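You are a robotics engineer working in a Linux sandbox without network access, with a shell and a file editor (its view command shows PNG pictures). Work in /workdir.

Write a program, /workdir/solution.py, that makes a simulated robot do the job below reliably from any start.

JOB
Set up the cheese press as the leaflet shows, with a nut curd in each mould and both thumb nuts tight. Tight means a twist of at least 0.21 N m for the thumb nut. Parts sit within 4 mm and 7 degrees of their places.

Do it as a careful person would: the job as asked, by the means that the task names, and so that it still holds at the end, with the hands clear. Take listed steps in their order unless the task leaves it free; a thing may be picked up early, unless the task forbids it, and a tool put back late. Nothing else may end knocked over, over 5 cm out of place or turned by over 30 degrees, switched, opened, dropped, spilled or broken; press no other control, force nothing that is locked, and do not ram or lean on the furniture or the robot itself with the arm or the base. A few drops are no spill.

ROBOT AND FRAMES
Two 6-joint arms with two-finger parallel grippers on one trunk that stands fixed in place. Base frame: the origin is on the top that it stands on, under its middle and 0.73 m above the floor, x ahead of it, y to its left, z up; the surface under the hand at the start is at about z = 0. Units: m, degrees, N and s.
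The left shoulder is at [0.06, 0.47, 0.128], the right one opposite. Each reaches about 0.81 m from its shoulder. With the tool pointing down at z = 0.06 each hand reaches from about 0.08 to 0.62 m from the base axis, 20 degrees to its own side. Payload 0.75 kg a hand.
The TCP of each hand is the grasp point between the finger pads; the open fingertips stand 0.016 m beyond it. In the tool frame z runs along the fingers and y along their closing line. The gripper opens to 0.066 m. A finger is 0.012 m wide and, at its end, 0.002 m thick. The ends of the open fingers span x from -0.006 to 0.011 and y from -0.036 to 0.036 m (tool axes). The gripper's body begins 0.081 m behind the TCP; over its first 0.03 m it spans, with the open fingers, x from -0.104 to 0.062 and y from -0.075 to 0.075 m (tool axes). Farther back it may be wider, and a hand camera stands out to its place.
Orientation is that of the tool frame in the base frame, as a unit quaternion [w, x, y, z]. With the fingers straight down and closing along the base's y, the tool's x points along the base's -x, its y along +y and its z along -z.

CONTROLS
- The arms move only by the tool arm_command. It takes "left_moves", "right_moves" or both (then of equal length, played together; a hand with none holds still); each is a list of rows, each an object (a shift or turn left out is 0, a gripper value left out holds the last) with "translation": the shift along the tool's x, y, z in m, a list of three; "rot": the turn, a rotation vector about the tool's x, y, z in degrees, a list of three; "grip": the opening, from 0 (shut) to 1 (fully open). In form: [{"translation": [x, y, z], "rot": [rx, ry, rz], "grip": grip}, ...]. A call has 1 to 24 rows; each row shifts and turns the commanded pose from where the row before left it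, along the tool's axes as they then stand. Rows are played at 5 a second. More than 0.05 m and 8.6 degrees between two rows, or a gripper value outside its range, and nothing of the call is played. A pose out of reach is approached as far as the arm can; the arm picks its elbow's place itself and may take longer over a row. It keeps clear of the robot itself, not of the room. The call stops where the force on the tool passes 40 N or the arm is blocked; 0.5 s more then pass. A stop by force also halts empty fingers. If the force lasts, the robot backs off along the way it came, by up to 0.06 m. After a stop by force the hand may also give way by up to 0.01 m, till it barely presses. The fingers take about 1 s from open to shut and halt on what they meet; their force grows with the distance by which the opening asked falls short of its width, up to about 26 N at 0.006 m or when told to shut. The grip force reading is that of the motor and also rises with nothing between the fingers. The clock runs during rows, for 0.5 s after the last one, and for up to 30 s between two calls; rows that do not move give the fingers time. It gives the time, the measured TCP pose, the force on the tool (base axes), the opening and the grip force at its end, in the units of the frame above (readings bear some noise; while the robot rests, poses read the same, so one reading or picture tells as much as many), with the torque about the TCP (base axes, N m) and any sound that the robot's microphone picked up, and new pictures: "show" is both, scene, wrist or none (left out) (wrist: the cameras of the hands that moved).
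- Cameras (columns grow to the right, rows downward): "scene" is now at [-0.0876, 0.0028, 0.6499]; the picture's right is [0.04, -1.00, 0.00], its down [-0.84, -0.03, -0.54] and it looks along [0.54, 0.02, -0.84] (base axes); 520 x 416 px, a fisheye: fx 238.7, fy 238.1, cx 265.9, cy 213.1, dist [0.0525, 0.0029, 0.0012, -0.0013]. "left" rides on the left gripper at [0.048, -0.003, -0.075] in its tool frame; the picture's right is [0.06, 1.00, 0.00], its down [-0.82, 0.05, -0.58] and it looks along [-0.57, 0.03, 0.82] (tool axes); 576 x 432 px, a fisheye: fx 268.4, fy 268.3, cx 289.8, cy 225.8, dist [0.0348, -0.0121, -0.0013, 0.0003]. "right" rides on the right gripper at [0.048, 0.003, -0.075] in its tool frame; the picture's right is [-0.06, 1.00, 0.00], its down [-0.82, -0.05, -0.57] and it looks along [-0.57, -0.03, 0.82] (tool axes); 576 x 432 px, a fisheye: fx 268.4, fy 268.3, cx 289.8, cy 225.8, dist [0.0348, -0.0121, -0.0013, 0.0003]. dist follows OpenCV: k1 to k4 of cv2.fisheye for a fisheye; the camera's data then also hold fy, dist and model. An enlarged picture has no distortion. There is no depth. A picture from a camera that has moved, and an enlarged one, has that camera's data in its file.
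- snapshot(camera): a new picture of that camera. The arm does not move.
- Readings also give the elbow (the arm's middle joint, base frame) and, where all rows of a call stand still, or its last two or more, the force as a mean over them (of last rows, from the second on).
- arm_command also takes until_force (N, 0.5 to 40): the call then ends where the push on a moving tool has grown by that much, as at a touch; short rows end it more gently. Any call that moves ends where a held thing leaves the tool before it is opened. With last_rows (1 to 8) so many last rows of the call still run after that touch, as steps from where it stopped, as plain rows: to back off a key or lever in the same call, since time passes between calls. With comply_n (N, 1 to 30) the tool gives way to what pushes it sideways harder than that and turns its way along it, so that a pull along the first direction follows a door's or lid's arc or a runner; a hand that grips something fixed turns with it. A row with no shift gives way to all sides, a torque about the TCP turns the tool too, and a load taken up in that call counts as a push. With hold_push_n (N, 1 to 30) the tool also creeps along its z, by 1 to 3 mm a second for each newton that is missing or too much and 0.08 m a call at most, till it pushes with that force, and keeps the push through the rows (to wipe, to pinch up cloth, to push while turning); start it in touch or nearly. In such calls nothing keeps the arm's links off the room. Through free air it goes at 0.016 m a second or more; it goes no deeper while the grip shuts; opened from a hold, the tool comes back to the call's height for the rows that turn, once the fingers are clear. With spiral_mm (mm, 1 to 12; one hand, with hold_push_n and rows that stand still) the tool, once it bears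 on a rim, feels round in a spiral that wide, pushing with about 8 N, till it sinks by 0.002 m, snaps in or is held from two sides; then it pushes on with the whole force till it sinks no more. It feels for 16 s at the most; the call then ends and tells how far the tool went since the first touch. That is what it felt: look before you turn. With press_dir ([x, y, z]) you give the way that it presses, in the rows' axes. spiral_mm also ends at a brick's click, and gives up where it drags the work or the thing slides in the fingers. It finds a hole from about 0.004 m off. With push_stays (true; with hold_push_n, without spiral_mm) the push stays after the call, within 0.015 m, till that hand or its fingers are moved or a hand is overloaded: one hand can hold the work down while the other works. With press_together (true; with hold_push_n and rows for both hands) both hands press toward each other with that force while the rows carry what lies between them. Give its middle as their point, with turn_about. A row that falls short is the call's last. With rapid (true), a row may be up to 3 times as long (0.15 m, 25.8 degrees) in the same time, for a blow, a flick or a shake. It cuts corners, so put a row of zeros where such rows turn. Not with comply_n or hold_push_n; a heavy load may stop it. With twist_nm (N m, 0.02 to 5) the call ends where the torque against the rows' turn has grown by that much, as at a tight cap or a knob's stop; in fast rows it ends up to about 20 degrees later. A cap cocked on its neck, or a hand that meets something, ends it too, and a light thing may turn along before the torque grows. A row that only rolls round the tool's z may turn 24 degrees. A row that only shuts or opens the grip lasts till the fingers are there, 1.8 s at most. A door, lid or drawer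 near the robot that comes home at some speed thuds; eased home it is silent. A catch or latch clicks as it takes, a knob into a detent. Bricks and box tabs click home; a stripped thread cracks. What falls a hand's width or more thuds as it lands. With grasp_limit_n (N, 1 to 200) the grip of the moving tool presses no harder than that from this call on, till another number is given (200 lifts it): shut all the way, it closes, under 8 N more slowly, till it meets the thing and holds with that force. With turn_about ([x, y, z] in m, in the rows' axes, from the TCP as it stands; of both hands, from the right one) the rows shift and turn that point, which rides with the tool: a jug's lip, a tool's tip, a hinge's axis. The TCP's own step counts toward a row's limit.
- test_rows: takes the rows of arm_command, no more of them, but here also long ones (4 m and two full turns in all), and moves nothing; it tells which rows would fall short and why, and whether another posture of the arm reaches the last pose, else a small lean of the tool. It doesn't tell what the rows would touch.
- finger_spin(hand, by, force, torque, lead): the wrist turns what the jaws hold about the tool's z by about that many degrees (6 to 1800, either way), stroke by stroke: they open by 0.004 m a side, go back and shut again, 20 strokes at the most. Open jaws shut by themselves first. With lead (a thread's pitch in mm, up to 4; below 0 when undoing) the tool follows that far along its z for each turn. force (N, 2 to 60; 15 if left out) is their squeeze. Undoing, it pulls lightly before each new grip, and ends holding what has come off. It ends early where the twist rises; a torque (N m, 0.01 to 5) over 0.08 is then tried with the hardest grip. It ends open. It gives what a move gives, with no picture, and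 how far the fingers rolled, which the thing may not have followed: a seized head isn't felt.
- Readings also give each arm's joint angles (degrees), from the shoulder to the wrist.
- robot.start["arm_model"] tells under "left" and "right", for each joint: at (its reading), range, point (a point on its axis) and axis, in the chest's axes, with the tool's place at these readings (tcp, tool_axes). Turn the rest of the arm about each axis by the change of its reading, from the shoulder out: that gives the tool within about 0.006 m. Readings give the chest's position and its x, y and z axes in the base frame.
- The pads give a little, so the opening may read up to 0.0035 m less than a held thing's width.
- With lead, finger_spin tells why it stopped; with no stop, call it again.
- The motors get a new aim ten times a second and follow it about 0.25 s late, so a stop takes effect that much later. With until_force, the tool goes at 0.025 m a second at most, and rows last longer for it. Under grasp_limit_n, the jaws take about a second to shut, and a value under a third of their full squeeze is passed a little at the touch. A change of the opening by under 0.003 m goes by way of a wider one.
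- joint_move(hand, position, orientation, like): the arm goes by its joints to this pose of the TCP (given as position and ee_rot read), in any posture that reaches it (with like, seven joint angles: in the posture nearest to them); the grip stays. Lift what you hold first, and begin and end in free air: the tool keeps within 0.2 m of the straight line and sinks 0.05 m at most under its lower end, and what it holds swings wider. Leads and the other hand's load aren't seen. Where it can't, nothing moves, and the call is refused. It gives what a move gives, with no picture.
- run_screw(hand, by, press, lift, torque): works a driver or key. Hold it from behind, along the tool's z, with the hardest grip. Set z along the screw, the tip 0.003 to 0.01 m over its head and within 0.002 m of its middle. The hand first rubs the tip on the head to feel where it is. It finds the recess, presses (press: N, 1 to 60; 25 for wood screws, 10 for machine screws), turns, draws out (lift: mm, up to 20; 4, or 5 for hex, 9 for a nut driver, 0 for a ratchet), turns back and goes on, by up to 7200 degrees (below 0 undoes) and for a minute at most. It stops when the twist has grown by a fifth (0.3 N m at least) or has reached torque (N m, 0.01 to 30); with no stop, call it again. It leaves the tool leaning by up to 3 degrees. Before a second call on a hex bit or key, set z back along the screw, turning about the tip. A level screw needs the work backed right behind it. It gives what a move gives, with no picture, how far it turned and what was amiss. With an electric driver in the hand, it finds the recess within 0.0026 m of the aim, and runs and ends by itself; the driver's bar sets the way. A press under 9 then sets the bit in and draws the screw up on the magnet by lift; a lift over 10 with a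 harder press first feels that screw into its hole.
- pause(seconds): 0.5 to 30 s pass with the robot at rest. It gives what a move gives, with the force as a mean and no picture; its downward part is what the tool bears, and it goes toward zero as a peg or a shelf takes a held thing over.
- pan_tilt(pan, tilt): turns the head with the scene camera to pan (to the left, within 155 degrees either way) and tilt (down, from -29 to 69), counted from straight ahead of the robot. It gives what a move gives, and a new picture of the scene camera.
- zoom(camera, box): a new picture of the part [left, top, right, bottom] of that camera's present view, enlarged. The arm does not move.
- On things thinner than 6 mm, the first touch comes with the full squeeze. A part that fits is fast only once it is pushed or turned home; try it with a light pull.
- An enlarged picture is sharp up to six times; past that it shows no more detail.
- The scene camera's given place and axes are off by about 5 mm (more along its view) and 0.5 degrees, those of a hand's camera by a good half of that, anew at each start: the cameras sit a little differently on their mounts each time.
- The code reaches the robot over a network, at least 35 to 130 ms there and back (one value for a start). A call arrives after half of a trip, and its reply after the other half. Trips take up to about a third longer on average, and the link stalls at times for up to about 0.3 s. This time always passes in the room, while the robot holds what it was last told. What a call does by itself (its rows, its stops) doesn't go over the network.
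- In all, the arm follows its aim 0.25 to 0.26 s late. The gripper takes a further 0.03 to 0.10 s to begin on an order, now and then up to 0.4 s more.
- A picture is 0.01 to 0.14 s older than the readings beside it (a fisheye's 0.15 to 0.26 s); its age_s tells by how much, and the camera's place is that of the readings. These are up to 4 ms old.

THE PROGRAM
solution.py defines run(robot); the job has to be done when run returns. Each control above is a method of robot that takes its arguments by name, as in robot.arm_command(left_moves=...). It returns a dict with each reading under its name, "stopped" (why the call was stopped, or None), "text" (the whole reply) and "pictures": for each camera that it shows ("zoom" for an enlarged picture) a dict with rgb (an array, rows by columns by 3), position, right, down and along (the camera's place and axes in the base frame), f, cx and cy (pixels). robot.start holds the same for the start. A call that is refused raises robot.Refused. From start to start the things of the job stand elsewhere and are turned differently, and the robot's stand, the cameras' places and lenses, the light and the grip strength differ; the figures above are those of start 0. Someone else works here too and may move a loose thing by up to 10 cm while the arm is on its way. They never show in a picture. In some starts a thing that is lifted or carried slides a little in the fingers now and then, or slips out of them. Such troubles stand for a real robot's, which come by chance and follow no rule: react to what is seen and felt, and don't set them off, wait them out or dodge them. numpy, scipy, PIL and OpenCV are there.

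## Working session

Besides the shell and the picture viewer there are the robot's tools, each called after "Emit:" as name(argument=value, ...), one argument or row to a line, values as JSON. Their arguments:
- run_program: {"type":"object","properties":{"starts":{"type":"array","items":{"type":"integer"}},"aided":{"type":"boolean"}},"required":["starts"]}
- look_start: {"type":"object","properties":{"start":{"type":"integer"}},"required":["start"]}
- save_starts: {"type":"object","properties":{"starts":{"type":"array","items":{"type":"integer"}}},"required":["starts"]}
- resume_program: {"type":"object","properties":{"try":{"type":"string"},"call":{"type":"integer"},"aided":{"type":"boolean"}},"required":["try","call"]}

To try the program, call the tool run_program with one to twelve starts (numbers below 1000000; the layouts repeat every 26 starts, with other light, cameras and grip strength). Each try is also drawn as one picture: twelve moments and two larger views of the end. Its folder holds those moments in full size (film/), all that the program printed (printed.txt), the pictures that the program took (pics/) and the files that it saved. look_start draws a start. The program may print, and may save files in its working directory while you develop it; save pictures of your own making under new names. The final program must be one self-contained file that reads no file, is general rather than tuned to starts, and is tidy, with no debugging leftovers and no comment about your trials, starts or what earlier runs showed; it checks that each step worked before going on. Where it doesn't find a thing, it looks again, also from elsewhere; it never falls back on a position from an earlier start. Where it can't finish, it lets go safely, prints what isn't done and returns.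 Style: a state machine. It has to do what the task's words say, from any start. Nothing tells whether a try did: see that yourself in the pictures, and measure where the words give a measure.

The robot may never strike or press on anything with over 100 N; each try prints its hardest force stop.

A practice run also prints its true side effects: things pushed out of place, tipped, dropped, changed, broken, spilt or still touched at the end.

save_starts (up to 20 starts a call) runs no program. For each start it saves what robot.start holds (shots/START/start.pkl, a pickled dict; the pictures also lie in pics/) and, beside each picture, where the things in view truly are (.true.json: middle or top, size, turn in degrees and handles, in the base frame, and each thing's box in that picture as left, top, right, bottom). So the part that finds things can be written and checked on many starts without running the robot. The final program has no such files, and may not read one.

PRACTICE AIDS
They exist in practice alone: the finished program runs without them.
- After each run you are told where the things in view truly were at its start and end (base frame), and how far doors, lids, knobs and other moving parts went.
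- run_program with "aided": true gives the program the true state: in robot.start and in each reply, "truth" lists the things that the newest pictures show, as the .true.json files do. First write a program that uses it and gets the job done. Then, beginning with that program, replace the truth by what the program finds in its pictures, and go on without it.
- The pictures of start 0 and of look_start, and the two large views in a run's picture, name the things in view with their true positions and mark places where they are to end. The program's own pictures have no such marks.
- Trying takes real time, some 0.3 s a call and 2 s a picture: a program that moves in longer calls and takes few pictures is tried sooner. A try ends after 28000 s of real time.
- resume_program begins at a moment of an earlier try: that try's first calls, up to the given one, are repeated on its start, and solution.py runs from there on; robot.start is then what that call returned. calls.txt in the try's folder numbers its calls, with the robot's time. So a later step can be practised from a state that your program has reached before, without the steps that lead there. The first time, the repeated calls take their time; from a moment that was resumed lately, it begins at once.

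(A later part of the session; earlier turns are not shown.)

```bash
cd /workdir && cat src/1_geometry.py src/2_parts.py src/3_vision.py
```

```text
"""Sets up the nut cheese press: discs, moulds, curds, followers, cross bar, springs, thumb nuts.

The scene camera maps the table. The arms' readings are some degrees off, so each picture of a
hand's camera is fitted to that map, which tells where the hand truly is, and the part between the
fingers is measured in the same way. A state machine (class Job) takes the parts in the leaflet's
order and checks each step. Lengths are in m, angles in degrees, poses are 4 x 4 matrices.
"""
import contextlib
import copy
import itertools
from collections import Counter, namedtuple

import cv2
import numpy as np
from scipy import ndimage
from scipy.optimize import linprog
from scipy.spatial import cKDTree
from scipy.spatial.transform import Rotation

MM = 0.001
X, Y, Z = np.eye(3)


class Setback(Exception):
    """A step did not work; the message says what was seen or felt."""


# ---------------------------------------------------------------- geometry

def norm(v):
    return np.linalg.norm(v, axis=-1)


def unit(v):
    v = np.asarray(v, float)
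    return v / np.maximum(norm(v), 1e-12)[..., None]


def wrap(angle):
    return (angle + 180.0) % 360.0 - 180.0


def heading(v):
    return np.degrees(np.arctan2(v[1], v[0]))


def angle_between(a, b):
    return np.degrees(np.arctan2(norm(np.cross(a, b)), np.dot(a, b)))


def turn(vector):
    """The rotation matrix of a rotation vector."""
    return cv2.Rodrigues(np.radians(np.asarray(vector, float)))[0]


def turn_vector(matrix):
    return Rotation.from_matrix(matrix[:3, :3]).as_rotvec(degrees=True)


def swing(a, b):
    """The shortest rotation that takes direction a to direction b."""
    axis = np.cross(unit(a), unit(b))
    return turn(unit(axis if norm(axis) > 1e-9 else np.cross(a, [0.6, 0.8, 0])) * angle_between(a, b))


def frame(rotation=np.eye(3), place=(0, 0, 0)):
    pose = np.eye(4)
    pose[:3, :3], pose[:3, 3] = rotation, place
    return pose


def shifted(pose, by):
    return frame(pose[:3, :3], pose[:3, 3] + by)


def about(rotation, pivot):
    return frame(rotation, pivot - rotation @ pivot)


def inverse(pose):
    return frame(pose[:3, :3].T, -pose[:3, :3].T @ pose[:3, 3])


def moved(pose, points):
    return np.asarray(points) @ pose[:3, :3].T + pose[:3, 3]


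def ring(count):
    angles = np.arange(count) * 2 * np.pi / count
    return np.stack([np.cos(angles), np.sin(angles), 0 * angles], 1)


def ramp(value, zero, one):
    return np.clip((value - zero) / (one - zero), 0, 1)


# ---------------------------------------------------------------- shapes
# A shape gives its visible edges as rows of point, step along the edge and outward direction
# (zero at a crease), tells which sight lines it blocks, and has points on its skin.

def line_edge(a, b, outward):
    count = max(2, int(norm(b - a) / (2 * MM)))
    points = a + (np.arange(count)[:, None] + 0.5) / count * (b - a)
    return np.hstack([points, np.tile(np.r_[(b - a) / count, outward], (count, 1))])


def slab(start, step, low, high):
    """The stretch of start + t * step that lies between low and high."""
    step = np.where(np.abs(step) < 1e-12, 1e-12, step)
    a, b = (low - start) / step, (high - start) / step
    return np.minimum(a, b), np.maximum(a, b)


class Tube:
    """An upright cylinder or prism with a bore and bevelled ends; its measures are given in mm."""

    def __init__(self, radius, low, high, bore=0, bevels=(0, 0), x=0, outside=True, sides=60):
        self.radius, self.low, self.high, self.bore = radius * MM, low * MM, high * MM, bore * MM
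        self.bevels, self.centre, self.outside = np.array(bevels) * MM, X * x * MM, outside
        self.radial = ring(60)
        self.facets = np.repeat(unit(self.radial.reshape(sides, -1, 3).sum(1)), 60 // sides, axis=0)

    def corners(self):
        """Radius, height, the normals (radial, up) of the faces that meet, and if it is a crease."""
        for radius, side in [(self.radius, 1)] * self.outside + [(self.bore, -1)] * bool(self.bore):
            for height, up, bevel in zip((self.low, self.high), (-1, 1), self.bevels):
                if bevel:
                    yield radius, height - up * bevel, (side, 0), (side, up), up > 0
                    yield radius - side * bevel, height, (side, up), (0, up), False
                else:
                    yield radius, height, (side, 0), (0, up), True

    def edges(self, eye):
        eye = eye - self.centre
        rows = []
        for radius, height, first, second, crease in self.corners():
            radial = self.facets if first[0] > 0 else self.radial
            points = radius * self.radial / (self.radial * radial).sum(1, keepdims=True) + height * Z
            normals = [n[0] * radial + n[1] * Z for n in (first, second)]
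            facing = [((eye - points) * n).sum(1) > 0 for n in normals]
            outline = facing[0] ^ facing[1]
            step = np.cross(Z, radial) * radius * 2 * np.pi / len(radial)
            row = np.hstack([points, step, sum(normals) * outline[:, None]])
            rows.append(row[outline | (facing[0] & crease)])
        facing = self.outside & (self.facets @ eye > self.radius)
        for index in np.flatnonzero(facing != np.roll(facing, 1)):
            out = unit(self.facets[index] + self.facets[index - 1])
            corner = out * self.radius / (out @ self.facets[index])
            rows.append(line_edge(corner + (self.low + self.bevels[0]) * Z,
                                  corner + (self.high - self.bevels[1]) * Z, out))
        return np.vstack(rows) + np.r_[self.centre, np.zeros(6)]

    def blocks(self, eye, points):
        start, step = eye - self.centre, points - eye
        a, b = (step[:, :2] ** 2).sum(1) + 1e-15, step[:, :2] @ start[:2]

        def within(radius):
            root = np.sqrt(np.maximum(b * b - a * (start[:2] @ start[:2] - radius ** 2), 0))
            return (-b - root) / a, (-b + root) / a

        skin = 0.15 * MM
        enter, leave = slab(start[2], step[:, 2], self.low + self.bevels[0] + skin,
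                            self.high - self.bevels[1] - skin)
        outer = within(self.radius - skin)
        enter = np.maximum(np.maximum(enter, outer[0]), 0)
        leave = np.minimum(np.minimum(leave, outer[1]), 1)
        inner = within(self.bore + skin)
        return (enter < leave) & ~((inner[0] <= enter) & (leave <= inner[1]))

    def skin(self):
        levels = np.linspace(self.low, self.high, 2 + int((self.high - self.low) / (10 * MM)))
        rim = self.radius * ring(16 if self.radius > 10 * MM else 6)
        return np.vstack([self.centre + rim + level * Z for level in levels])


class Block:
    """A box that stands on z = 0; its measures are given in mm. Unless `whole`, only its top is seen."""

    def __init__(self, length, width, height, rounding=0, whole=False):
        self.half = np.array([length, width, 0]) * MM / 2
        self.height, self.rounding, self.whole = height * MM, rounding * MM, whole

    def edges(self, eye):
        rows = []
        for out in (X, Y, -X, -Y):
            along = np.cross(Z, out)
            along = along * (abs(along @ self.half) - 2 * self.rounding)
            middle = out * self.half + self.height * Z - 0.3 * self.rounding * (out + Z)
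            facing = (eye - middle) @ out > 0
            rows.append(line_edge(middle - along, middle + along, out * (not facing)))
            if facing and self.whole:
                middle = middle - (self.height - 0.6 * self.rounding) * Z
                rows.append(line_edge(middle - along, middle + along, -Z))
        return np.vstack(rows)

    def blocks(self, eye, points):
        skin = 0.3 * self.rounding + 0.15 * MM
        enter, leave = slab(eye, points - eye, skin - self.half, self.half + self.height * Z - skin)
        return np.maximum(enter.max(1), 0) < np.minimum(leave.min(1), 1)

    def skin(self):
        spans = [np.linspace(-h, h, 2 + int(h / (6 * MM))) for h in self.half[:2]]
        return np.array([(x, y, self.height) for x in spans[0] for y in spans[1]])


class Wires:
    """Fixed straight edges, each as start, end and outward direction."""

    def __init__(self, lines):
        self.rows = np.vstack([line_edge(*line) for line in lines])

    def edges(self, eye):
        return self.rows

    def blocks(self, eye, points):
        return np.zeros(len(points), bool)


# ---------------------------------------------------------------- the parts

PLATE, PIN_X, ROD_X, ROD_TOP = 16, 41, 100, 146  # measures of the press base, mm
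BOARD_TOP = 10 * MM

SHAPES = {
    "trunk": [Tube(40, 0, 400)],
    "flange": [Tube(62, 0, 25)],
    "pedestal": [Tube(100, 0, 15), Tube(65, 0, 170)],
    "board": [Block(720, 320, 10, rounding=2)],
    "leaflet": [Block(432, 326, 1)],
    "base": [Block(250, 90, PLATE, rounding=1.5)]
    + [Tube(4, PLATE, PLATE + 8, bevels=(0, 1), x=side * PIN_X) for side in (-1, 1)]
    + [Tube(4, PLATE, ROD_TOP, bevels=(0, 1.2), x=side * ROD_X) for side in (-1, 1)],
    "disc": [Tube(24, 0, 10, bore=4.7, bevels=(1, 1))],
    "mould": [Tube(29, 0, 50, bore=25, bevels=(1, 1))],
    "curd": [Tube(23, 0, 28, bevels=(2, 2))],
    "follower": [Tube(24.2, 0, 10, bevels=(1, 0)), Tube(12, 10, 36, bevels=(0, 0.8))],
    "bar": [Block(240, 30, 12, rounding=0.5, whole=True)]
    + [Tube(12, 0, 12, bore=4.5, x=side * ROD_X, outside=False) for side in (-1, 1)],
    "spring": [Tube(8.3, 0, 24, bore=6.5, bevels=(1, 1))],
    "nut": [Tube(8.5, 0, 5, bore=4.3), Tube(15.6, 5, 16, bore=4.3, bevels=(0.9, 0.9), sides=10)],
}

# In mm: the width at the grip, the grip's height on the part, the seat along the base and above its
# underside, the height at which the part meets what guides it, and how far off it may then be.
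# `guide` names the part on which it is centred.
Part = namedtuple("Part", "width grip x seat entry play guide")
PARTS = {
    "disc": Part(48, 5.5, PIN_X, PLATE, PLATE + 8, 1.2, None),
    "mould": Part(58, 35, PIN_X, PLATE, PLATE + 10, 1.4, "disc"),
    "curd": Part(46, 21, PIN_X, PLATE + 10, PLATE + 50, 1.5, "mould"),
    "follower": Part(24, 23, PIN_X, PLATE + 38, PLATE + 50, 1.3, "mould"),
    "bar": Part(30, 5.5, 0, PLATE + 74, ROD_TOP, 1.1, None),
    "spring": Part(17, 16, ROD_X, PLATE + 86, ROD_TOP, 1.4, None),
    "nut": Part(31, 6.5, ROD_X, ROD_TOP - 11.7, ROD_TOP, 1.1, None),
}
ONE_WAY_UP = ("follower", "nut")  # the other parts are alike at both ends
SIDE_TILTS = {"follower": [115], "bar": []}  # of a part that lies on its side, if not 90 degrees
STEPS = [(kind, end) for kind in PARTS for end in ((0,) if kind == "bar" else (-1, 1))]


def goes_over(upper, lower):
    return STEPS.index(upper) > STEPS.index(lower) and upper[1] * lower[1] >= 0


class Thing:
    """A part and its pose; the origin is the middle of its underside, z is its axis."""

    def __init__(self, kind, pose, shapes=None):
        self.kind, self.pose, self.shapes = kind, pose, shapes or SHAPES[kind]

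    @property
    def foot(self):
        return self.pose[:3, 3]

    @property
    def axis(self):
        return self.pose[:3, 2]

    @property
    def height(self):
        return max(s.high if isinstance(s, Tube) else s.height for s in self.shapes)

    @property
    def middle(self):
        return self.foot + self.axis * self.height / 2

    def at(self, pose):
        return Thing(self.kind, pose, self.shapes)

    def flipped(self):
        return self.at(self.pose @ about(turn(Y * 180), Z * self.height / 2))

    def ways_up(self):
        """The part and, if it is alike at both ends, the same part with its ends exchanged."""
        return [self] if self.kind in ONE_WAY_UP else [self, self.flipped()]

    def skin(self):
        return moved(self.pose, np.vstack([shape.skin() for shape in self.shapes]))

    def edges(self, eye):
        rows = np.vstack([shape.edges(moved(inverse(self.pose), eye)) for shape in self.shapes])
        rows = (rows.reshape(-1, 3) @ self.pose[:3, :3].T).reshape(-1, 9)
        return rows + np.r_[self.foot, np.zeros(6)]

    def blocks(self, eye, points):
        back = inverse(self.pose)
        eye, points = moved(back, eye), moved(back, points)
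        return np.any([shape.blocks(eye, points) for shape in self.shapes], axis=0)


# ---------------------------------------------------------------- the gripper
# Points of a finger in mm: x and z in the tool frame, y outward from its tip.

FINGER_EDGES = [((-2.0, 0.26, 14), (-25.1, 6.7, -50), (-1, 0, 0)),
                ((9.3, 3.75, 14), (17.6, 22.0, -28), (1, 1, 0))]
FINGER_LUMPS = [[(-2, 0, 16), (9, 0, 16), (9, 3, 16), (-29, 7, -58), (-29, 28, -58), (20, 5, -40), (20, 27, -40)],
                [(x, y, z) for y in (6, 29) for x, z in ((20, -39), (29, -46), (31, -55), (22, -80), (-22, -80), (-22, -58))]]
# Boxes round the gripper, as low and high corner in mm: those of a finger, and those of its body.
FINGER_BOXES = [((-3, 0, 10), (10, 5, 16)), ((-7, 0, 0), (12, 10, 10)), ((-13, 1, -15), (15, 16, 0)),
                ((-18, 3, -30), (18, 23, -15)), ((-29, 4, -81), (31, 29, -30))]
BODY_BOXES = [((-22, -75, -111), (22, 75, -81)), ((20, -24, -130), (75, 24, -73)),
              ((-106, -28, -150), (-20, 28, -96)), ((-35, -35, -235), (35, 35, -111))]


def finger_points(points, side, opening):
    return (np.array(points) * MM + Y * opening / 2) * [1, side, 1]


def finger_edges(opening):
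    return Wires([(*finger_points((a, b), side, opening), np.array(out) * [1, side, 1])
                  for side in (-1, 1) for a, b, out in FINGER_EDGES])


def gripper_boxes(opening):
    fingers = [np.sort(finger_points(FINGER_BOXES, side, opening), axis=1) for side in (-1, 1)]
    return np.vstack([*fingers, np.array(BODY_BOXES) * MM])


def mask_fingers(view, tool, opening):
    for side, lump in itertools.product((-1, 1), FINGER_LUMPS):
        corners = moved(tool, finger_points(lump, side, opening))
        points = np.vstack([np.linspace(a, b, 6) for a, b in itertools.combinations(corners, 2)])
        hull = cv2.convexHull(np.int32(view.project(points)))
        cv2.fillConvexPoly(view.usable, hull, 0)
        cv2.polylines(view.usable, [hull], True, 0, 5)


# ---------------------------------------------------------------- pictures

# Colours as logarithms of brightness, of red over green and of green over blue, counted from the
# board's, with the things that show them.
PALETTE = [("board", 0, 0, 0), ("board", -0.7, 0.02, 0), ("table", 0.36, 0.28, 0.08), ("table", -0.4, 0.32, 0.11),
           ("cloth mould", 0.2, 0.2, 0.03), ("cloth", -0.3, 0.75, -0.02), ("cloth", 0.1, 0.42, -0.04),
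           ("base leaflet mould spring nut", 0.35, 0.17, -0.07), ("base leaflet mould spring nut", -0.7, 0.16, -0.1),
           ("disc", 0, -0.29, -0.47), ("curd", 0.7, 0.22, 0.15), ("curd", 0.1, 0.29, 0.28),
           ("follower", -0.12, 0.47, 0.29), ("bar", -0.55, 0.5, 0.1)]


def tones(rgb):
    return np.log(rgb + 12) @ np.float32([(1 / 3, 1, 0), (1 / 3, -1, 1), (1 / 3, 0, -1)])


def nearest_colours(rgb, green):
    """The numbers of the palette's colours, given the board's tones in that camera."""
< truncated lines 365-382 >
... np.array([picture["right"], picture["down"], picture["along"]]).T
        self.pose = self.given = frame(Rotation.from_matrix(axes).as_matrix(), picture["position"])
        self.focal = np.array([picture["f"], picture.get("fy", picture["f"])])
        self.centre = np.array([picture["cx"], picture["cy"]])
        self.size = np.array(self.image.shape[1::-1])
        self.usable = np.ones(self.image.shape[:2], np.uint8)
        self.angles = np.radians(np.linspace(0, 85, 851))
        self.radii = np.tan(self.angles)
        if picture.get("model") == "fisheye":
            self.radii = self.angles * np.polyval([*picture["dist"][::-1], 1], self.angles ** 2)
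            rows, columns = np.indices(self.usable.shape)
            self.usable[np.hypot(columns - self.centre[0], rows - self.centre[1]) > 0.48 * self.size[0]] = 0

    @property
    def eye(self):
        return self.pose[:3, 3]

    def project(self, points):
        local = moved(inverse(self.pose), points)
        radius = np.interp(np.arctan2(norm(local[..., :2]), local[..., 2]), self.angles, self.radii)
        return self.centre + self.focal * unit(local[..., :2]) * radius[..., None]

    def rays(self, pixels):
        flat = (np.asarray(pixels) - self.centre) / self.focal
        angle = np.interp(norm(flat), self.radii, self.angles)[..., None]
        return np.concatenate([unit(flat) * np.sin(angle), np.cos(angle)], -1) @ self.pose[:3, :3].T

    def on_level(self, pixels, height):
        rays = self.rays(pixels)
        return self.eye + rays * ((height - self.eye[2]) / np.minimum(rays[..., 2:], -1e-3))

    def shows(self, pixels):
        inside = np.all((pixels > 2) & (pixels < self.size - 3), axis=-1)
        index = np.int32(np.clip(pixels + 0.5, 0, self.size - 1))
        return inside & (self.usable[index[..., 1], index[..., 0]] > 0)

    def sees(self, points, things):
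        return self.shows(self.project(points)) & ~np.any([thing.blocks(self.eye, points) for thing in things], axis=0)

    def zoom(self, robot, pixel):
        """A new picture round a pixel, six times enlarged, from this view's camera as it stands."""
        half = self.size[0] // 12 + 1
        middle = np.int32(np.clip(pixel, half, self.size - half))
        box = [*(middle - half).tolist(), *(middle + half).tolist()]
        view = View(robot.zoom(camera=self.camera, box=box)["pictures"]["zoom"], green=self.green)
        view.pose = self.pose @ inverse(self.given) @ view.given
        return view

    def colours(self, pixels, blur=0):
        image = cv2.GaussianBlur(self.image, (0, 0), blur) if blur else self.image
        return cv2.remap(image, np.float32(pixels), None, cv2.INTER_LINEAR, borderMode=cv2.BORDER_REPLICATE)


class Chart:
    """The table as seen from one place, cell by cell: its colours, and the cells that no known thing explains."""

    CELL = 1.5 * MM
    POINTS = np.mgrid[-0.09:0.69:CELL, -0.72:0.72:CELL, BOARD_TOP:1].transpose(1, 2, 3, 0)[:, :, 0]

    def __init__(self, wide, closeups=()):
        self.views, self.eye = list(closeups) or [wide], wide.eye
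        rgb, sharp = np.zeros((2, *self.POINTS.shape), np.float32)
        self.open = np.zeros(rgb.shape[:2], bool)
        for view in [wide, *closeups]:
            coarse = np.float32(view.project(self.POINTS[::4, ::4] + 1.5 * self.CELL * (X + Y)))
            pixels = cv2.resize(coarse, None, fx=4, fy=4)[:len(rgb), :rgb.shape[1]]
            shown = cv2.remap(view.usable, pixels, None, cv2.INTER_NEAREST) > 0
            rgb[shown], sharp[shown] = view.colours(pixels, blur=1.2)[shown], view.colours(pixels)[shown]
            self.open |= shown
        if wide.green is None:
            hues = tones(rgb[self.open][::7])
            for view in [wide, *closeups]:
                view.green = np.median(hues[np.abs(hues[:, 1] - np.percentile(hues[:, 1], 10)) < 0.05], axis=0)
        self.numbers, self.tones = nearest_colours(rgb, wide.green), tones(rgb)
        self.roughness = cv2.GaussianBlur(np.abs(tones(sharp) - self.tones)[..., 0], (0, 0), 2)
        self.shown = self.open.copy()

    def reopened(self, earlier):
        """This chart, in which nothing explains what has changed since an earlier one from the same place."""
        chart = copy.copy(self)
        if earlier and norm(earlier.eye - self.eye) < 2 * MM:
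            changed = self.shown & earlier.shown & (norm((self.tones - earlier.tones) * [1, 2, 2]) > 0.2)
            chart.open = self.open | ndimage.binary_closing(ndimage.binary_opening(changed), iterations=3)
        return chart

    def cells(self, points):
        rays = points - self.eye
        spots = self.eye + rays * (BOARD_TOP - self.eye[2]) / np.minimum(rays[..., 2:], -MM)
        return np.int32(np.round((spots - self.POINTS[0, 0])[..., :2] / self.CELL))

    def window(self, low, high):
        return tuple(slice(*np.clip((a, b), 0, size)) for a, b, size in zip(low, high, self.open.shape))

    def outline(self, thing):
        """A window of cells round a thing, and those in it that the thing covers."""
        cells = self.cells(thing.skin())
        window = self.window(cells.min(0) - 12, cells.max(0) + 12)
        behind = self.eye + 1.3 * (self.POINTS[window] - self.eye)
        return window, thing.blocks(self.eye, behind.reshape(-1, 3)).reshape(behind.shape[:2])

    def explain(self, thing):
        window, covered = self.outline(thing)
        if covered.any():
            self.open[window] &= ~ndimage.binary_dilation(covered)

    def hides(self, thing):
        window, covered = self.outline(thing)
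        return (covered & self.open[window]).sum() <= 0.6 * covered.sum()

    def matches(self, thing, reach, count=1):
        """The places within reach where a thing's colour fills its outline and ends there, as score and thing."""
        window, covered = self.outline(thing)
        if not covered.any():
            return [(0.0, thing)]
        low, high, steps = np.array([s.start for s in window]), np.array([s.stop for s in window]), int(reach / self.CELL)
        around = self.window(low - steps, high + steps)
        known = np.float32(self.open[around])
        alike = coloured = known * coloured_like(thing.kind, self.numbers[around])
        if thing.kind == "spring":
            alike = (0.3 * known + 0.7 * coloured) * ramp(self.roughness[around], 0.02, 0.05)

        def share(marked, cells):
            hits, seen = (cv2.matchTemplate(image, np.float32(cells), cv2.TM_CCORR) for image in (marked, known))
            return hits / np.maximum(0.8 * seen + 0.2 * cells.sum(), 1)

        scores = share(alike, covered) - share(coloured, ndimage.binary_dilation(covered, iterations=3) & ~covered)
        found = []
        for _ in range(count):
            peak = np.unravel_index(scores.argmax(), scores.shape)
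            shift = (np.add(peak, [s.start for s in around]) - low) * self.CELL
            shift *= (self.eye[2] - thing.middle[2]) / (self.eye[2] - BOARD_TOP) if thing.kind in PARTS else 1
            found.append((float(scores[peak]), thing.at(shifted(thing.pose, np.r_[shift, 0]))))
            cv2.circle(scores, (int(peak[1]), int(peak[0])), int(np.sqrt(covered.sum())), -1.0, -1)
        return found


def colour_match(views, part, others):
    """The share of a part that shows its colour, as far as it is in sight."""
    points = part.middle + 0.9 * (part.skin() - part.middle)
    others = [other for other in others if other is not part]
    numbers = np.hstack([nearest_colours(view.colours(view.project(points)[None])[0, view.sees(points, others)], view.green)
                         for view in views])
    return (coloured_like(part.kind, numbers).sum() + 1) / (len(numbers) + 2)


def coil_match(views, spring, others):
    """How well the stripes in the pictures run along the coils of a spring, from -1 to 1."""
    rings = np.vstack([(ring(24) * radius + Z * height) * MM for radius in (6.4, 8.4) for height in range(2, 23, 2)])
    points, ahead = moved(spring.pose, rings), moved(spring.pose @ frame(turn(Z)), rings)
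    changes = np.zeros((0, 2))
    for view in views:
        pixels = view.project(points)
        along = unit(view.project(ahead) - pixels)
        steps = np.stack([along[:, ::-1] * [1, -1], along], 1)
        change = tones(view.colours(pixels[:, None] + steps)) - tones(view.colours(pixels[:, None] - steps))
        changes = np.vstack([changes, np.abs(change[view.sees(points, [spring, *others]), :, 0])])
    across, along = changes.sum(0)
    return (across - along) / (across + along + 0.05 * len(changes) + 1)


# ---------------------------------------------------------------- fitting shapes to pictures

class Probes:
    """Points on the visible edges of things, each with the picture's edges found across it."""

    PEAKS = 5

    def __init__(self, view, things, others, pivot, spread, spacing):
        edges = np.vstack([thing.edges(view.eye) for thing in things])
        pixels = view.project(edges[:, :3])
        along = view.project(edges[:, :3] + edges[:, 3:6] / 2) - view.project(edges[:, :3] - edges[:, 3:6] / 2)
        keep = view.shows(pixels)
        keep &= np.diff(np.cumsum(norm(along) * keep) // spacing, prepend=0) > 0
        for thing in [*things, *others]:
            keep[keep] = ~thing.blocks(view.eye, edges[keep, :3])
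        edges, pixels, along = edges[keep], pixels[keep], unit(along[keep])
        points = edges[:, :3]
        normals = along[:, ::-1] * [1, -1]
        slope = np.stack([((view.project(points + axis * 1e-4) - pixels) * normals).sum(1) / 1e-4
                          for axis in (X, Y, Z)], 1)
        self.pixels, self.normals = pixels, normals
        self.slopes = np.hstack([slope, np.radians(np.cross(points - pivot, slope))]) @ spread
        self.offsets = self.strengths = np.zeros((0, self.PEAKS))
        if len(points):
            self.search(view, along)

    def search(self, view, along):
        reach = int(np.clip(3 * np.percentile(norm(self.slopes), 80) + 4, 7, 60))
        steps = np.arange(-reach, reach + 1.0)
        lines = self.pixels[:, None] + steps[:, None] * self.normals[:, None]
        colours = np.mean([view.colours(lines + s * along[:, None]) for s in (-1.5, 0, 1.5)], axis=0)
        mean = ndimage.gaussian_filter1d(colours, 1.0, axis=1)
        change = ndimage.gaussian_filter1d(colours, 0.8, axis=1, order=1)
        shade = (change * unit(mean + 1)).sum(2)
        hue = np.sqrt(np.maximum((change ** 2).sum(2) - shade ** 2, 0))
        contrast = np.hypot(shade, 3 * hue)
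        left, middle, right = contrast[:, :-2], contrast[:, 1:-1], contrast[:, 2:]
        sharp = (contrast - 0.7 * ndimage.grey_opening(contrast, size=(1, 7))) / (norm(mean) + 40)
        strength = (sharp ** 2 / (sharp ** 2 + 0.025 ** 2) * view.shows(lines))[:, 1:-1]
        strength *= (middle > left) & (middle >= right)
        offset = steps[1:-1] + 0.5 * (left - right) / np.minimum(left - 2 * middle + right, -1e-6)
        best = np.argsort(-strength, axis=1)[:, :self.PEAKS]
        self.offsets = np.clip(np.take_along_axis(offset, best, 1), -99, 99)
        self.strengths = np.take_along_axis(strength, best, 1)


def leeway(shift, tilt, axes=np.eye(3)):
    """How far a pose may be off: shifts (mm) along and turns about the given axes."""
    sizes = np.r_[np.ones(3) * shift * MM, np.ones(3) * tilt]
    return np.kron(np.eye(2), axes[:3, :3]) * sizes


def sliding(shift, yaw):
    return leeway([shift, shift, 0.001], [0.001, 0.001, yaw])


class Fit:
    """The rigid motion that lays the edges of `things` onto those in the views.

    `spread` (see leeway) says how far they may be off, turning about `pivot`; `others` may hide
    them. `support` is the share of their edges that was found, `variance` what is left of the spread.
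    """

    def __init__(self, views, things, spread, pivot, others=(), starts=40, spacing=5):
        random = np.random.default_rng(0)
        state = np.zeros(6)
        for share, count in ((1, starts), (0.25, starts // 4), (0.05, 1)):
            motion = self.motion_of(spread @ state, pivot)
            placed = [thing.at(motion @ thing.pose) for thing in things]
            probes = [Probes(v, placed, others, moved(motion, pivot), spread * share, spacing) for v in views]
            slopes, offsets, strengths = (np.vstack([getattr(p, name) for p in probes])
                                          for name in ("slopes", "offsets", "strengths"))
            self.count = len(slopes)
            if self.count < 8:
                self.motion, self.support, self.variance = np.eye(4), 0.0, spread @ spread.T
                return
            trials = random.normal(size=(max(count, 1), 6)) * share
            trials[0] = 0
            step, found, stiffness = self.settle(slopes / share, offsets, strengths, state, trials,
                                                 max(1.5, 0.6 * np.median(norm(slopes))))
            state = state + step
        self.motion = self.motion_of(spread @ state, pivot)
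        self.support = float(found.mean())
        self.variance = spread @ np.linalg.inv(stiffness) @ spread.T

    def move_cameras(self, views):
        """Takes the things to be where the map has them, and the cameras to be off."""
        for view in views:
            view.pose = inverse(self.motion) @ view.pose

    @staticmethod
    def motion_of(change, pivot):
        return shifted(about(turn(change[3:]), pivot), change[:3])

    @staticmethod
    def settle(slopes, offsets, strengths, state, trials, widest):
        """Draws each trial toward the nearest edges, ever more narrowly, and keeps the best."""
        products = (slopes[:, :, None] * slopes[:, None]).reshape(-1, 36)
        for width in [*np.geomspace(widest, 0.7, 8), 0.7, 0.7]:
            gaps = offsets - (trials @ slopes.T)[..., None]
            near = strengths * np.exp(-0.5 * np.minimum((gaps / width) ** 2, 50))
            pull = near / (near.sum(2, keepdims=True) + 0.2) / (2 * width ** 2)
            stiffness = (pull.sum(2) @ products).reshape(-1, 6, 6) + np.eye(6)
            force = (pull * gaps).sum(2) @ slopes - state - trials
            trials = trials + np.linalg.solve(stiffness, force[..., None])[..., 0]
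        found = (strengths * np.exp(-0.5 * np.minimum(gaps ** 2, 50))).max(2)
        best = np.argmax(found.sum(1) - ((state + trials) ** 2).sum(1))
        return trials[best], found[best], stiffness[best]


def fitted(views, thing, spread, pivot, others, starts):
    """The fit of one thing, and the thing as fitted. A nut is tried in several turns, for its facets."""
    guesses = [thing.at(thing.pose @ frame(turn(Z * yaw))) for yaw in range(0, 36, 6 if thing.kind == "nut" else 36)]
    fits = [(Fit(views, [guess], spread, pivot, others, starts), guess) for guess in guesses]
    fit, guess = max(fits, key=lambda pair: pair[0].support)
    return fit, guess.at(fit.motion @ guess.pose)
```

```bash
cd /workdir && sed -n 14,42p src/3_vision.py; cat src/4_table.py
```

```text
def nearest_colours(rgb, green):
    """The numbers of the palette's colours, given the board's tones in that camera."""
    weights = np.float32([0.1, 1, 1])
    palette = np.float32([entry[1:] for entry in PALETTE]) * weights
    return ((tones(rgb) - green) * weights @ palette.T - (palette ** 2).sum(1) / 2).argmax(-1)


def coloured_like(kind, numbers):
    return np.array([kind in entry[0] for entry in PALETTE])[numbers]


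class View:
    """A picture with the lens and the pose of its camera.

    `green` holds the board's tones in that camera, and `usable` masks the pixels to trust.
    """

    def __init__(self, picture, camera=None, green=None):
        self.camera, self.image, self.green = camera, np.float32(picture["rgb"]), green
        axes = np.array([picture["right"], picture["down"], picture["along"]]).T
        self.pose = self.given = frame(Rotation.from_matrix(axes).as_matrix(), picture["position"])
        self.focal = np.array([picture["f"], picture.get("fy", picture["f"])])
        self.centre = np.array([picture["cx"], picture["cy"]])
        self.size = np.array(self.image.shape[1::-1])
        self.usable = np.ones(self.image.shape[:2], np.uint8)
        self.angles = np.radians(np.linspace(0, 85, 851))
        self.radii = np.tan(self.angles)
# ---------------------------------------------------------------- the map of the table

Sighting = namedtuple("Sighting", "score thing")
LIKELY, CERTAIN = 1.0, 1.35  # scores of a sighting: up to 1 for its edges and up to 1 for its colour


def best_of(sightings, count=1):
    return sorted(itertools.starmap(Sighting, sightings), key=lambda sighting: -sighting.score)[:count]


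class Table:
    """What is known of the room: board, press base, leaflet, the loose parts and the seated ones."""

    def __init__(self, robot, arms):
        self.robot = robot
        self.fixtures = [Thing("flange", frame()), *(Thing("pedestal", frame(place=arm.shoulder * [1, 1, 0])) for arm in arms)]
        self.board = self.base = self.leaflet = self.overview = None
        self.chart = self.chart_at_grasp = None
        self.loose, self.seated = [], {}
        self.doubtful = set()  # the steps whose parts may or may not be in their seats
        self.refuted = []  # the loose parts that were not as they seemed
        self.astray = set()  # the kinds of which a part has gone astray, and may now rest in any way
        self.side_views = []  # from the resting hands, to confirm such a part

    @property
    def open_steps(self):
        return [step for step in STEPS if step not in self.seated]

    def next_up(self):
        """The open steps of the kind that comes next, and the loose parts of that kind."""
        kinds = [kind for kind, _ in self.open_steps[:1]]
        return [step for step in self.open_steps if step[0] in kinds], [part for part in self.loose if part.kind in kinds]

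    def skipped(self):
        """The open steps that would have to go under a part that is seated."""
        return [step for step in self.open_steps if any(goes_over(later, step) for later in self.seated)]

    def foreseen(self, kind):
        """The table as it will be when the parts of a kind have their turn."""
        later, earlier = copy.copy(self), list(PARTS)[:list(PARTS).index(kind)]
        later.seated = {step: Thing(step[0], self.seat(step)) for step in STEPS if step[0] in earlier} | self.seated
        later.loose = [part for part in self.loose if part.kind not in earlier]
        return later

    @property
    def press(self):
        return [self.base, *self.seated.values()]

    @property
    def things(self):
        return [self.board, *self.press, *self.loose]

    def beyond(self, thing, points):
        """How far points lie outside the outline of the board or the base; below zero inside it."""
        gaps = np.abs(moved(inverse(thing.pose), points)[..., :2]) - thing.shapes[0].half[:2]
        return norm(np.maximum(gaps, 0)) + np.minimum(gaps.max(-1), 0)

    def ground(self, points, margin=0.0):
        height = BOARD_TOP * (self.beyond(self.board, points) < margin)
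        plate = points[..., 2] - moved(inverse(self.base.pose), points)[..., 2] + PLATE * MM
        return np.where(self.beyond(self.base, points) < margin, plate, height)

    def obstacles(self, without=()):
        things = [Thing("trunk", frame()), *self.fixtures, self.leaflet, *self.press, *self.loose]
        return np.vstack([thing.skin() for thing in things if thing not in without])

    def guides(self, step):
        return [thing for key, thing in self.seated.items() if key == (PARTS[step[0]].guide, step[1])]

    def seat(self, step):
        """The pose at which a part belongs; what goes over a disc or into a mould follows that."""
        kind, end = step
        place = np.array([end * PARTS[kind].x, 0, PARTS[kind].seat]) * MM
        for guide in self.guides(step):
            place[:2] = moved(inverse(self.base.pose), guide.foot)[:2]
        return self.base.pose @ frame(place=place)

    # Finding things

    def survey(self):
        """Maps everything anew with the scene camera."""
        wide = View(self.robot.pan_tilt(pan=0, tilt=57)["pictures"]["scene"], "scene")
        if self.overview:
            wide.pose = self.overview.pose @ inverse(self.overview.given) @ wide.given
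        self.read(wide, self.closeups(wide, (0.17, 0.4), 120))

    def closeups(self, wide, distances, half_width):
        return [wide.zoom(self.robot, wide.project(X * x) + (column, 0))
                for x in distances for column in range(-half_width, half_width + 1, 80)]

    def whole_chart(self):
        """The scene camera's chart of the table out to its edges."""
        return Chart(self.overview, self.closeups(self.overview, (0, 0.17, 0.4), 200))

    def read(self, wide, closeups):
        if not self.overview:
            self.board = self.find_board(Chart(wide, closeups))
            fit = Fit(closeups, [self.board], leeway([6, 6, 9], 0.6), wide.eye, starts=60, spacing=10)
            if fit.support < 0.3:
                raise Setback("the prep board is not to be seen")
            fit.move_cameras([wide, *closeups])
        self.overview = wide
        self.chart = chart = Chart(wide, closeups)
        self.board = self.refined(chart, self.board, sliding(2, 0.3)).thing
        self.find_base(chart)
        self.find_leaflet(chart)
        self.check_seats(chart)
        for thing in [*self.fixtures, self.leaflet, *self.press]:
            chart.explain(thing)
        for kind in ("bar", "disc", "curd", "follower", "mould", "spring", "nut"):
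            self.find_loose(chart, kind)

    def look_for(self, kind, chart):
        """Adds what a further picture shows of a missing part."""
        if self.doubtful:
            self.check_seats(chart)
        for thing in [*self.fixtures, self.leaflet, *self.press, *self.loose]:
            chart.explain(thing)
        self.astray.add(kind)
        self.find_loose(chart, kind)

    def take(self, part, step):
        self.loose.remove(part)
        self.doubtful |= {step} - {None}
        self.chart_at_grasp = self.chart

    def refute(self, part):
        self.loose.remove(part)
        self.refuted.append(part)
        self.astray.add(part.kind)

    def refined(self, chart, thing, spread, starts=12):
        others = [other for other in self.things if other and other.kind != thing.kind]
        views = chart.views + self.side_views * (thing.kind in self.astray)
        fit, thing = fitted(views, thing, spread, thing.middle if thing.kind in PARTS else thing.foot, others, starts)
        return Sighting(fit.support, thing)

    @staticmethod
    def find_board(chart):
        patches, count = ndimage.label(ndimage.binary_opening(coloured_like("board", chart.numbers), iterations=2))
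        if not count:
            raise Setback("the prep board is not to be seen")
        sizes = np.bincount(patches[patches > 0])
        middle, sides, yaw = cv2.minAreaRect(np.float32(chart.POINTS[sizes[patches] > sizes.max() / 20][:, :2]))
        return Thing("board", frame(turn(Z * (yaw + 90 * (sides[0] < sides[1]))), (*middle, 0)))

    def find_leaflet(self, chart):
        guesses = [frame(turn(Z * yaw) @ turn(X * 54.7), self.board.foot + 0.21 * X) @ frame(place=0.163 * Y) for yaw in range(-94, -85, 2)]
        (_, self.leaflet), = best_of(chart.matches(Thing("leaflet", pose), 0.12)[0] for pose in guesses)

    def find_base(self, chart):
        """Follows the base with all that is on it, or finds it anew."""
        score, base = self.refined(chart, self.base, sliding(1.5, 0.7)) if self.base else (0, None)
        if score < 0.45:
            place = self.board.foot + BOARD_TOP * Z
            plates = [Thing("base", frame(turn(Z * yaw), place), SHAPES["base"][:1]) for yaw in range(0, 180, 4)]
            guesses = [Thing("base", plate.pose) for _, plate in best_of((chart.matches(p, 0.4)[0] for p in plates), 3)]
            (score, base), = best_of(self.refined(chart, guess, sliding(3, 2), 40) for guess in guesses)
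            if self.beyond(self.board, base.skin()).max() > 10 * MM:
                base = self.dipped(chart, base)
            if score < 0.3:
                raise Setback("the press base is not to be seen")
        self.base = self.base or base
        ends = frame(turn(Z * 180 * (base.pose[:3, 0] @ self.base.pose[:3, 0] < 0)))
        motion = base.pose @ ends @ inverse(self.base.pose)
        for thing in self.press:
            thing.pose = motion @ thing.pose

    def dipped(self, chart, base):
        """Fits a base that juts over an edge of the board: it may dip toward that edge, about its far side."""
        points = moved(inverse(self.board.pose), base.skin())
        out = max((X, Y, -X, -Y), key=lambda side: (points @ side).max() - abs(side @ self.board.shapes[0].half))
        out = self.board.pose[:3, :3] @ out
        hinge = base.foot + out * (((base.skin() - base.foot) @ out).min() + 20 * MM)
        fit = Fit(chart.views, [base], leeway([2, 2, 0.1], [0.05, 1, 0.6], turn(Z * heading(out))), hinge, starts=60)
        return base.at(fit.motion @ base.pose) if angle_between(Z, fit.motion[:3, 2]) > 0.4 else base

    def check_seats(self, chart):
        """Follows the seated parts within their play, and looks whether they are really there."""
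        for step in [step for step in STEPS[::-1] if step in self.seated or step in self.doubtful]:
            if step in self.seated and any(goes_over(later, step) for later in self.doubtful):
                continue
            part, spread = Thing(step[0], self.seat(step)), sliding(0.7, 0.1)
            known = self.seated.pop(step, part)
            if part.kind == "nut":
                part, spread = known, leeway([0.2, 0.2, 1], 0.1)
            fit, part = fitted(chart.views, part, spread, part.middle, self.things, starts=12)
            coloured = colour_match(chart.views, part, self.things) > 0.4
            if coloured and fit.support > (0.3 if part.kind == "curd" else 0.45):
                self.doubtful.discard(step)
            elif fit.count > 60 and fit.support < 0.3:
                self.doubtful.add(step)
            if step not in self.doubtful:
                self.seated[step] = part if fit.support > 0.5 else known

    def find_loose(self, chart, kind):
        """Finds the parts of a kind that are not seated. One that is hidden now is taken to be where it was seen."""
        count = sum(step[0] == kind for step in self.open_steps)
        known = [part for part in self.loose if part.kind == kind]
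        self.loose = [part for part in self.loose if part.kind != kind]
        found = [Sighting(LIKELY, part) if chart.hides(part) else self.rated(chart, part, 0.7) for part in known]
        if sum(score > CERTAIN for score, _ in found) < count:
            found = [(score + 0.2, part) for score, part in found if score >= LIKELY] + self.scan(chart, kind)
        for score, part in best_of(found, len(found)):
            if score >= LIKELY and count and all(norm(part.middle - other.middle) > 15 * MM for other in self.loose):
                self.loose.append(part)
                chart.explain(part)
                count -= 1

    def scan(self, chart, kind):
        """Sightings of a kind of part anywhere in a chart."""
        count = 4
        if kind in self.astray:
            count, chart = 8, chart.reopened(self.chart_at_grasp)
            for part in [part for part in self.press if part.kind == kind]:
                chart.explain(part)
        samples = [part.at(shifted(part.pose, self.board.foot + BOARD_TOP * Z)) for part in upright(kind, 4)]
        hints = best_of((match for sample in samples for match in chart.matches(sample, 0.7, count)), count)
        return [self.identify(chart, hint) for score, hint in hints if score > 0.15]

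    def rated(self, chart, guess, doubt):
        """A part fitted near a guess, with how well its edges and its colour agree with the pictures."""
        support, part = self.refined(chart, guess, resting_leeway(guess, doubt, chart.eye))
        if part.kind == "spring":
            support += 3 * coil_match(chart.views, part, self.things) - 0.7
        if part.kind in self.astray:
            support -= self.denial(part)
        refuted = sum(norm(part.middle - other.middle) < 6 * MM and angle_between(part.axis, other.axis) < 10 for other in self.refuted)
        return Sighting(support + chart.matches(part, 0)[0][0] - 0.1 * (part.axis[2] < 0.99) - 0.2 * refuted, part)

    def denial(self, part):
        """How strongly it speaks against a sighting that it lacks its colour from aside, or reaches into the press."""
        colour = colour_match(self.side_views, part, self.things) if self.side_views else 1
        inside = np.any([thing.blocks(part.middle, part.middle + 0.9 * (part.skin() - part.middle)) for thing in self.press], axis=0)
        return max(0.5 - colour, 0) + inside.mean()

    def identify(self, chart, hint):
        """How a part rests near the place of a hint: standing, lying, or propped on something."""
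        best = Sighting(0.0, hint)
        _, hint = chart.matches(hint, 0.025)[0]
        for guesses, doubt, handicap in self.postures(chart, hint):
            (score, part), = best_of(self.rated(chart, guess, doubt) for guess in guesses)
            best, = best_of([best, (score - handicap, part)])
            if best.score > CERTAIN + 0.2 * (hint.kind in self.astray):
                break
        return best

    def postures(self, chart, hint):
        """Groups of ways to rest about there, the usual ones first, each with a doubt in mm and a handicap."""
        def likeliest(parts, shift=0, count=4):
            return [part for _, part in best_of((chart.matches(p.at(shifted(p.pose, shift)), 0.012)[0] for p in parts), count)]

        place, astray = np.r_[hint.middle[:2], self.ground(hint.middle)], hint.kind in self.astray
        standing = likeliest(self.standing(hint))
        standing += [part.flipped() for part in standing if astray and part.kind in ONE_WAY_UP]
        yield standing, 1.5, 0
        if hint.kind != "bar":
            yield likeliest(toppled(hint.kind, 15), place), 1.5, 0
        if astray:
            guesses, props = standing + likeliest(propped(hint), place, 10), cKDTree(self.obstacles())
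            sight = (chart.eye - hint.middle) / (chart.eye - hint.middle)[2]
            raised = [part.at(shifted(part.pose, sight * rise * MM)) for part in guesses for rise in range(12, 130, 12)]
            raised = [part for part in raised if props.query(part.skin())[0].min() < 6 * MM]
            yield sorted(guesses + raised, key=self.denial)[:24], 4, 0.12

    def standing(self, hint):
        """The ways in which a part stands on its underside about there: on the lowest plane over the ground."""
        flat = frame(hint.pose[:3, :3], hint.foot * [1, 1, 0])
        if hint.kind == "bar":
            sole = np.mgrid[-1:1:60j, -1:1:10j, 0:1].reshape(3, -1).T * hint.shapes[0].half @ flat[:3, :3].T
        else:
            sole = np.vstack([ring(24) * share * tube.radius + tube.low * Z
                              for tube in hint.shapes for share in np.linspace(0.05, 0.95, 10)])
        planes = []
        for nudge in np.vstack([0 * X, ring(4) * 6 * MM]):
            foot = flat[:3, 3] + nudge
            ground = self.ground(foot + sole)
            plane = Z * ground[0]
            if np.ptp(ground) > MM:
                plane = linprog(Z, -sole * [1, 1, 0] - Z, sole[:, 2] - ground, bounds=(None, None)).x
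            if all(norm((plane - other) * [0.03, 0.03, 1]) > 2 * MM for other in planes):
                planes.append(plane)
                rotation = swing(Z, Z - plane * [1, 1, 0]) @ flat[:3, :3]
                if hint.kind != "bar":
                    rotation = turn(Z * heading(-plane)) @ turn(Y * angle_between(Z, rotation[:, 2]))
                yield hint.at(frame(rotation, foot + plane * Z))


def tilted(kind, tilts, yaws):
    """A part that rests over the origin, in each of these attitudes."""
    parts = [Thing(kind, frame(turn(Z * yaw) @ turn(Y * tilt))) for tilt in tilts for yaw in yaws]
    return [part.at(shifted(part.pose, -np.r_[part.middle[:2], part.skin()[:, 2].min()])) for part in parts]


def upright(kind, yaw_step):
    return tilted(kind, [0], range(0, 180, yaw_step if kind == "bar" else 180))


def toppled(kind, yaw_step):
    return tilted(kind, SIDE_TILTS.get(kind, [90]), range(0, 360 if kind in ONE_WAY_UP else 180, yaw_step))


def propped(hint):
    if hint.kind == "bar":
        return tilted("bar", range(-24, 25, 5), heading(hint.pose[:3, 0]) + np.arange(-16, 17, 4))
    return tilted(hint.kind, range(16, 170 if hint.kind in ONE_WAY_UP else 90, 21), range(0, 360, 24))


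def resting_leeway(part, shift, eye):
    """How far a resting part may be off its supposed pose, given a doubt in mm about its place.

    With a great doubt it may rest on anything, and so be nearer to the eye that saw it or farther off.
    """
    if shift > 3:
        return leeway([2, 2, shift], 3 if part.kind == "bar" else 7, swing(Z, eye - part.middle))
    if abs(part.axis[2]) > 0.9995:
        return leeway([shift, shift, 0.2], [0.1, 0.1, shift])
    if any(abs(angle_between(Z, part.axis) - tilt) < 2 for tilt in SIDE_TILTS.get(part.kind, [90])):
        return leeway([shift, shift, 0.3], [0.5, 0.5, 4 * shift])
    return leeway([shift, shift, 0.5], shift * (0.7 if part.kind == "bar" else 1.5))
```

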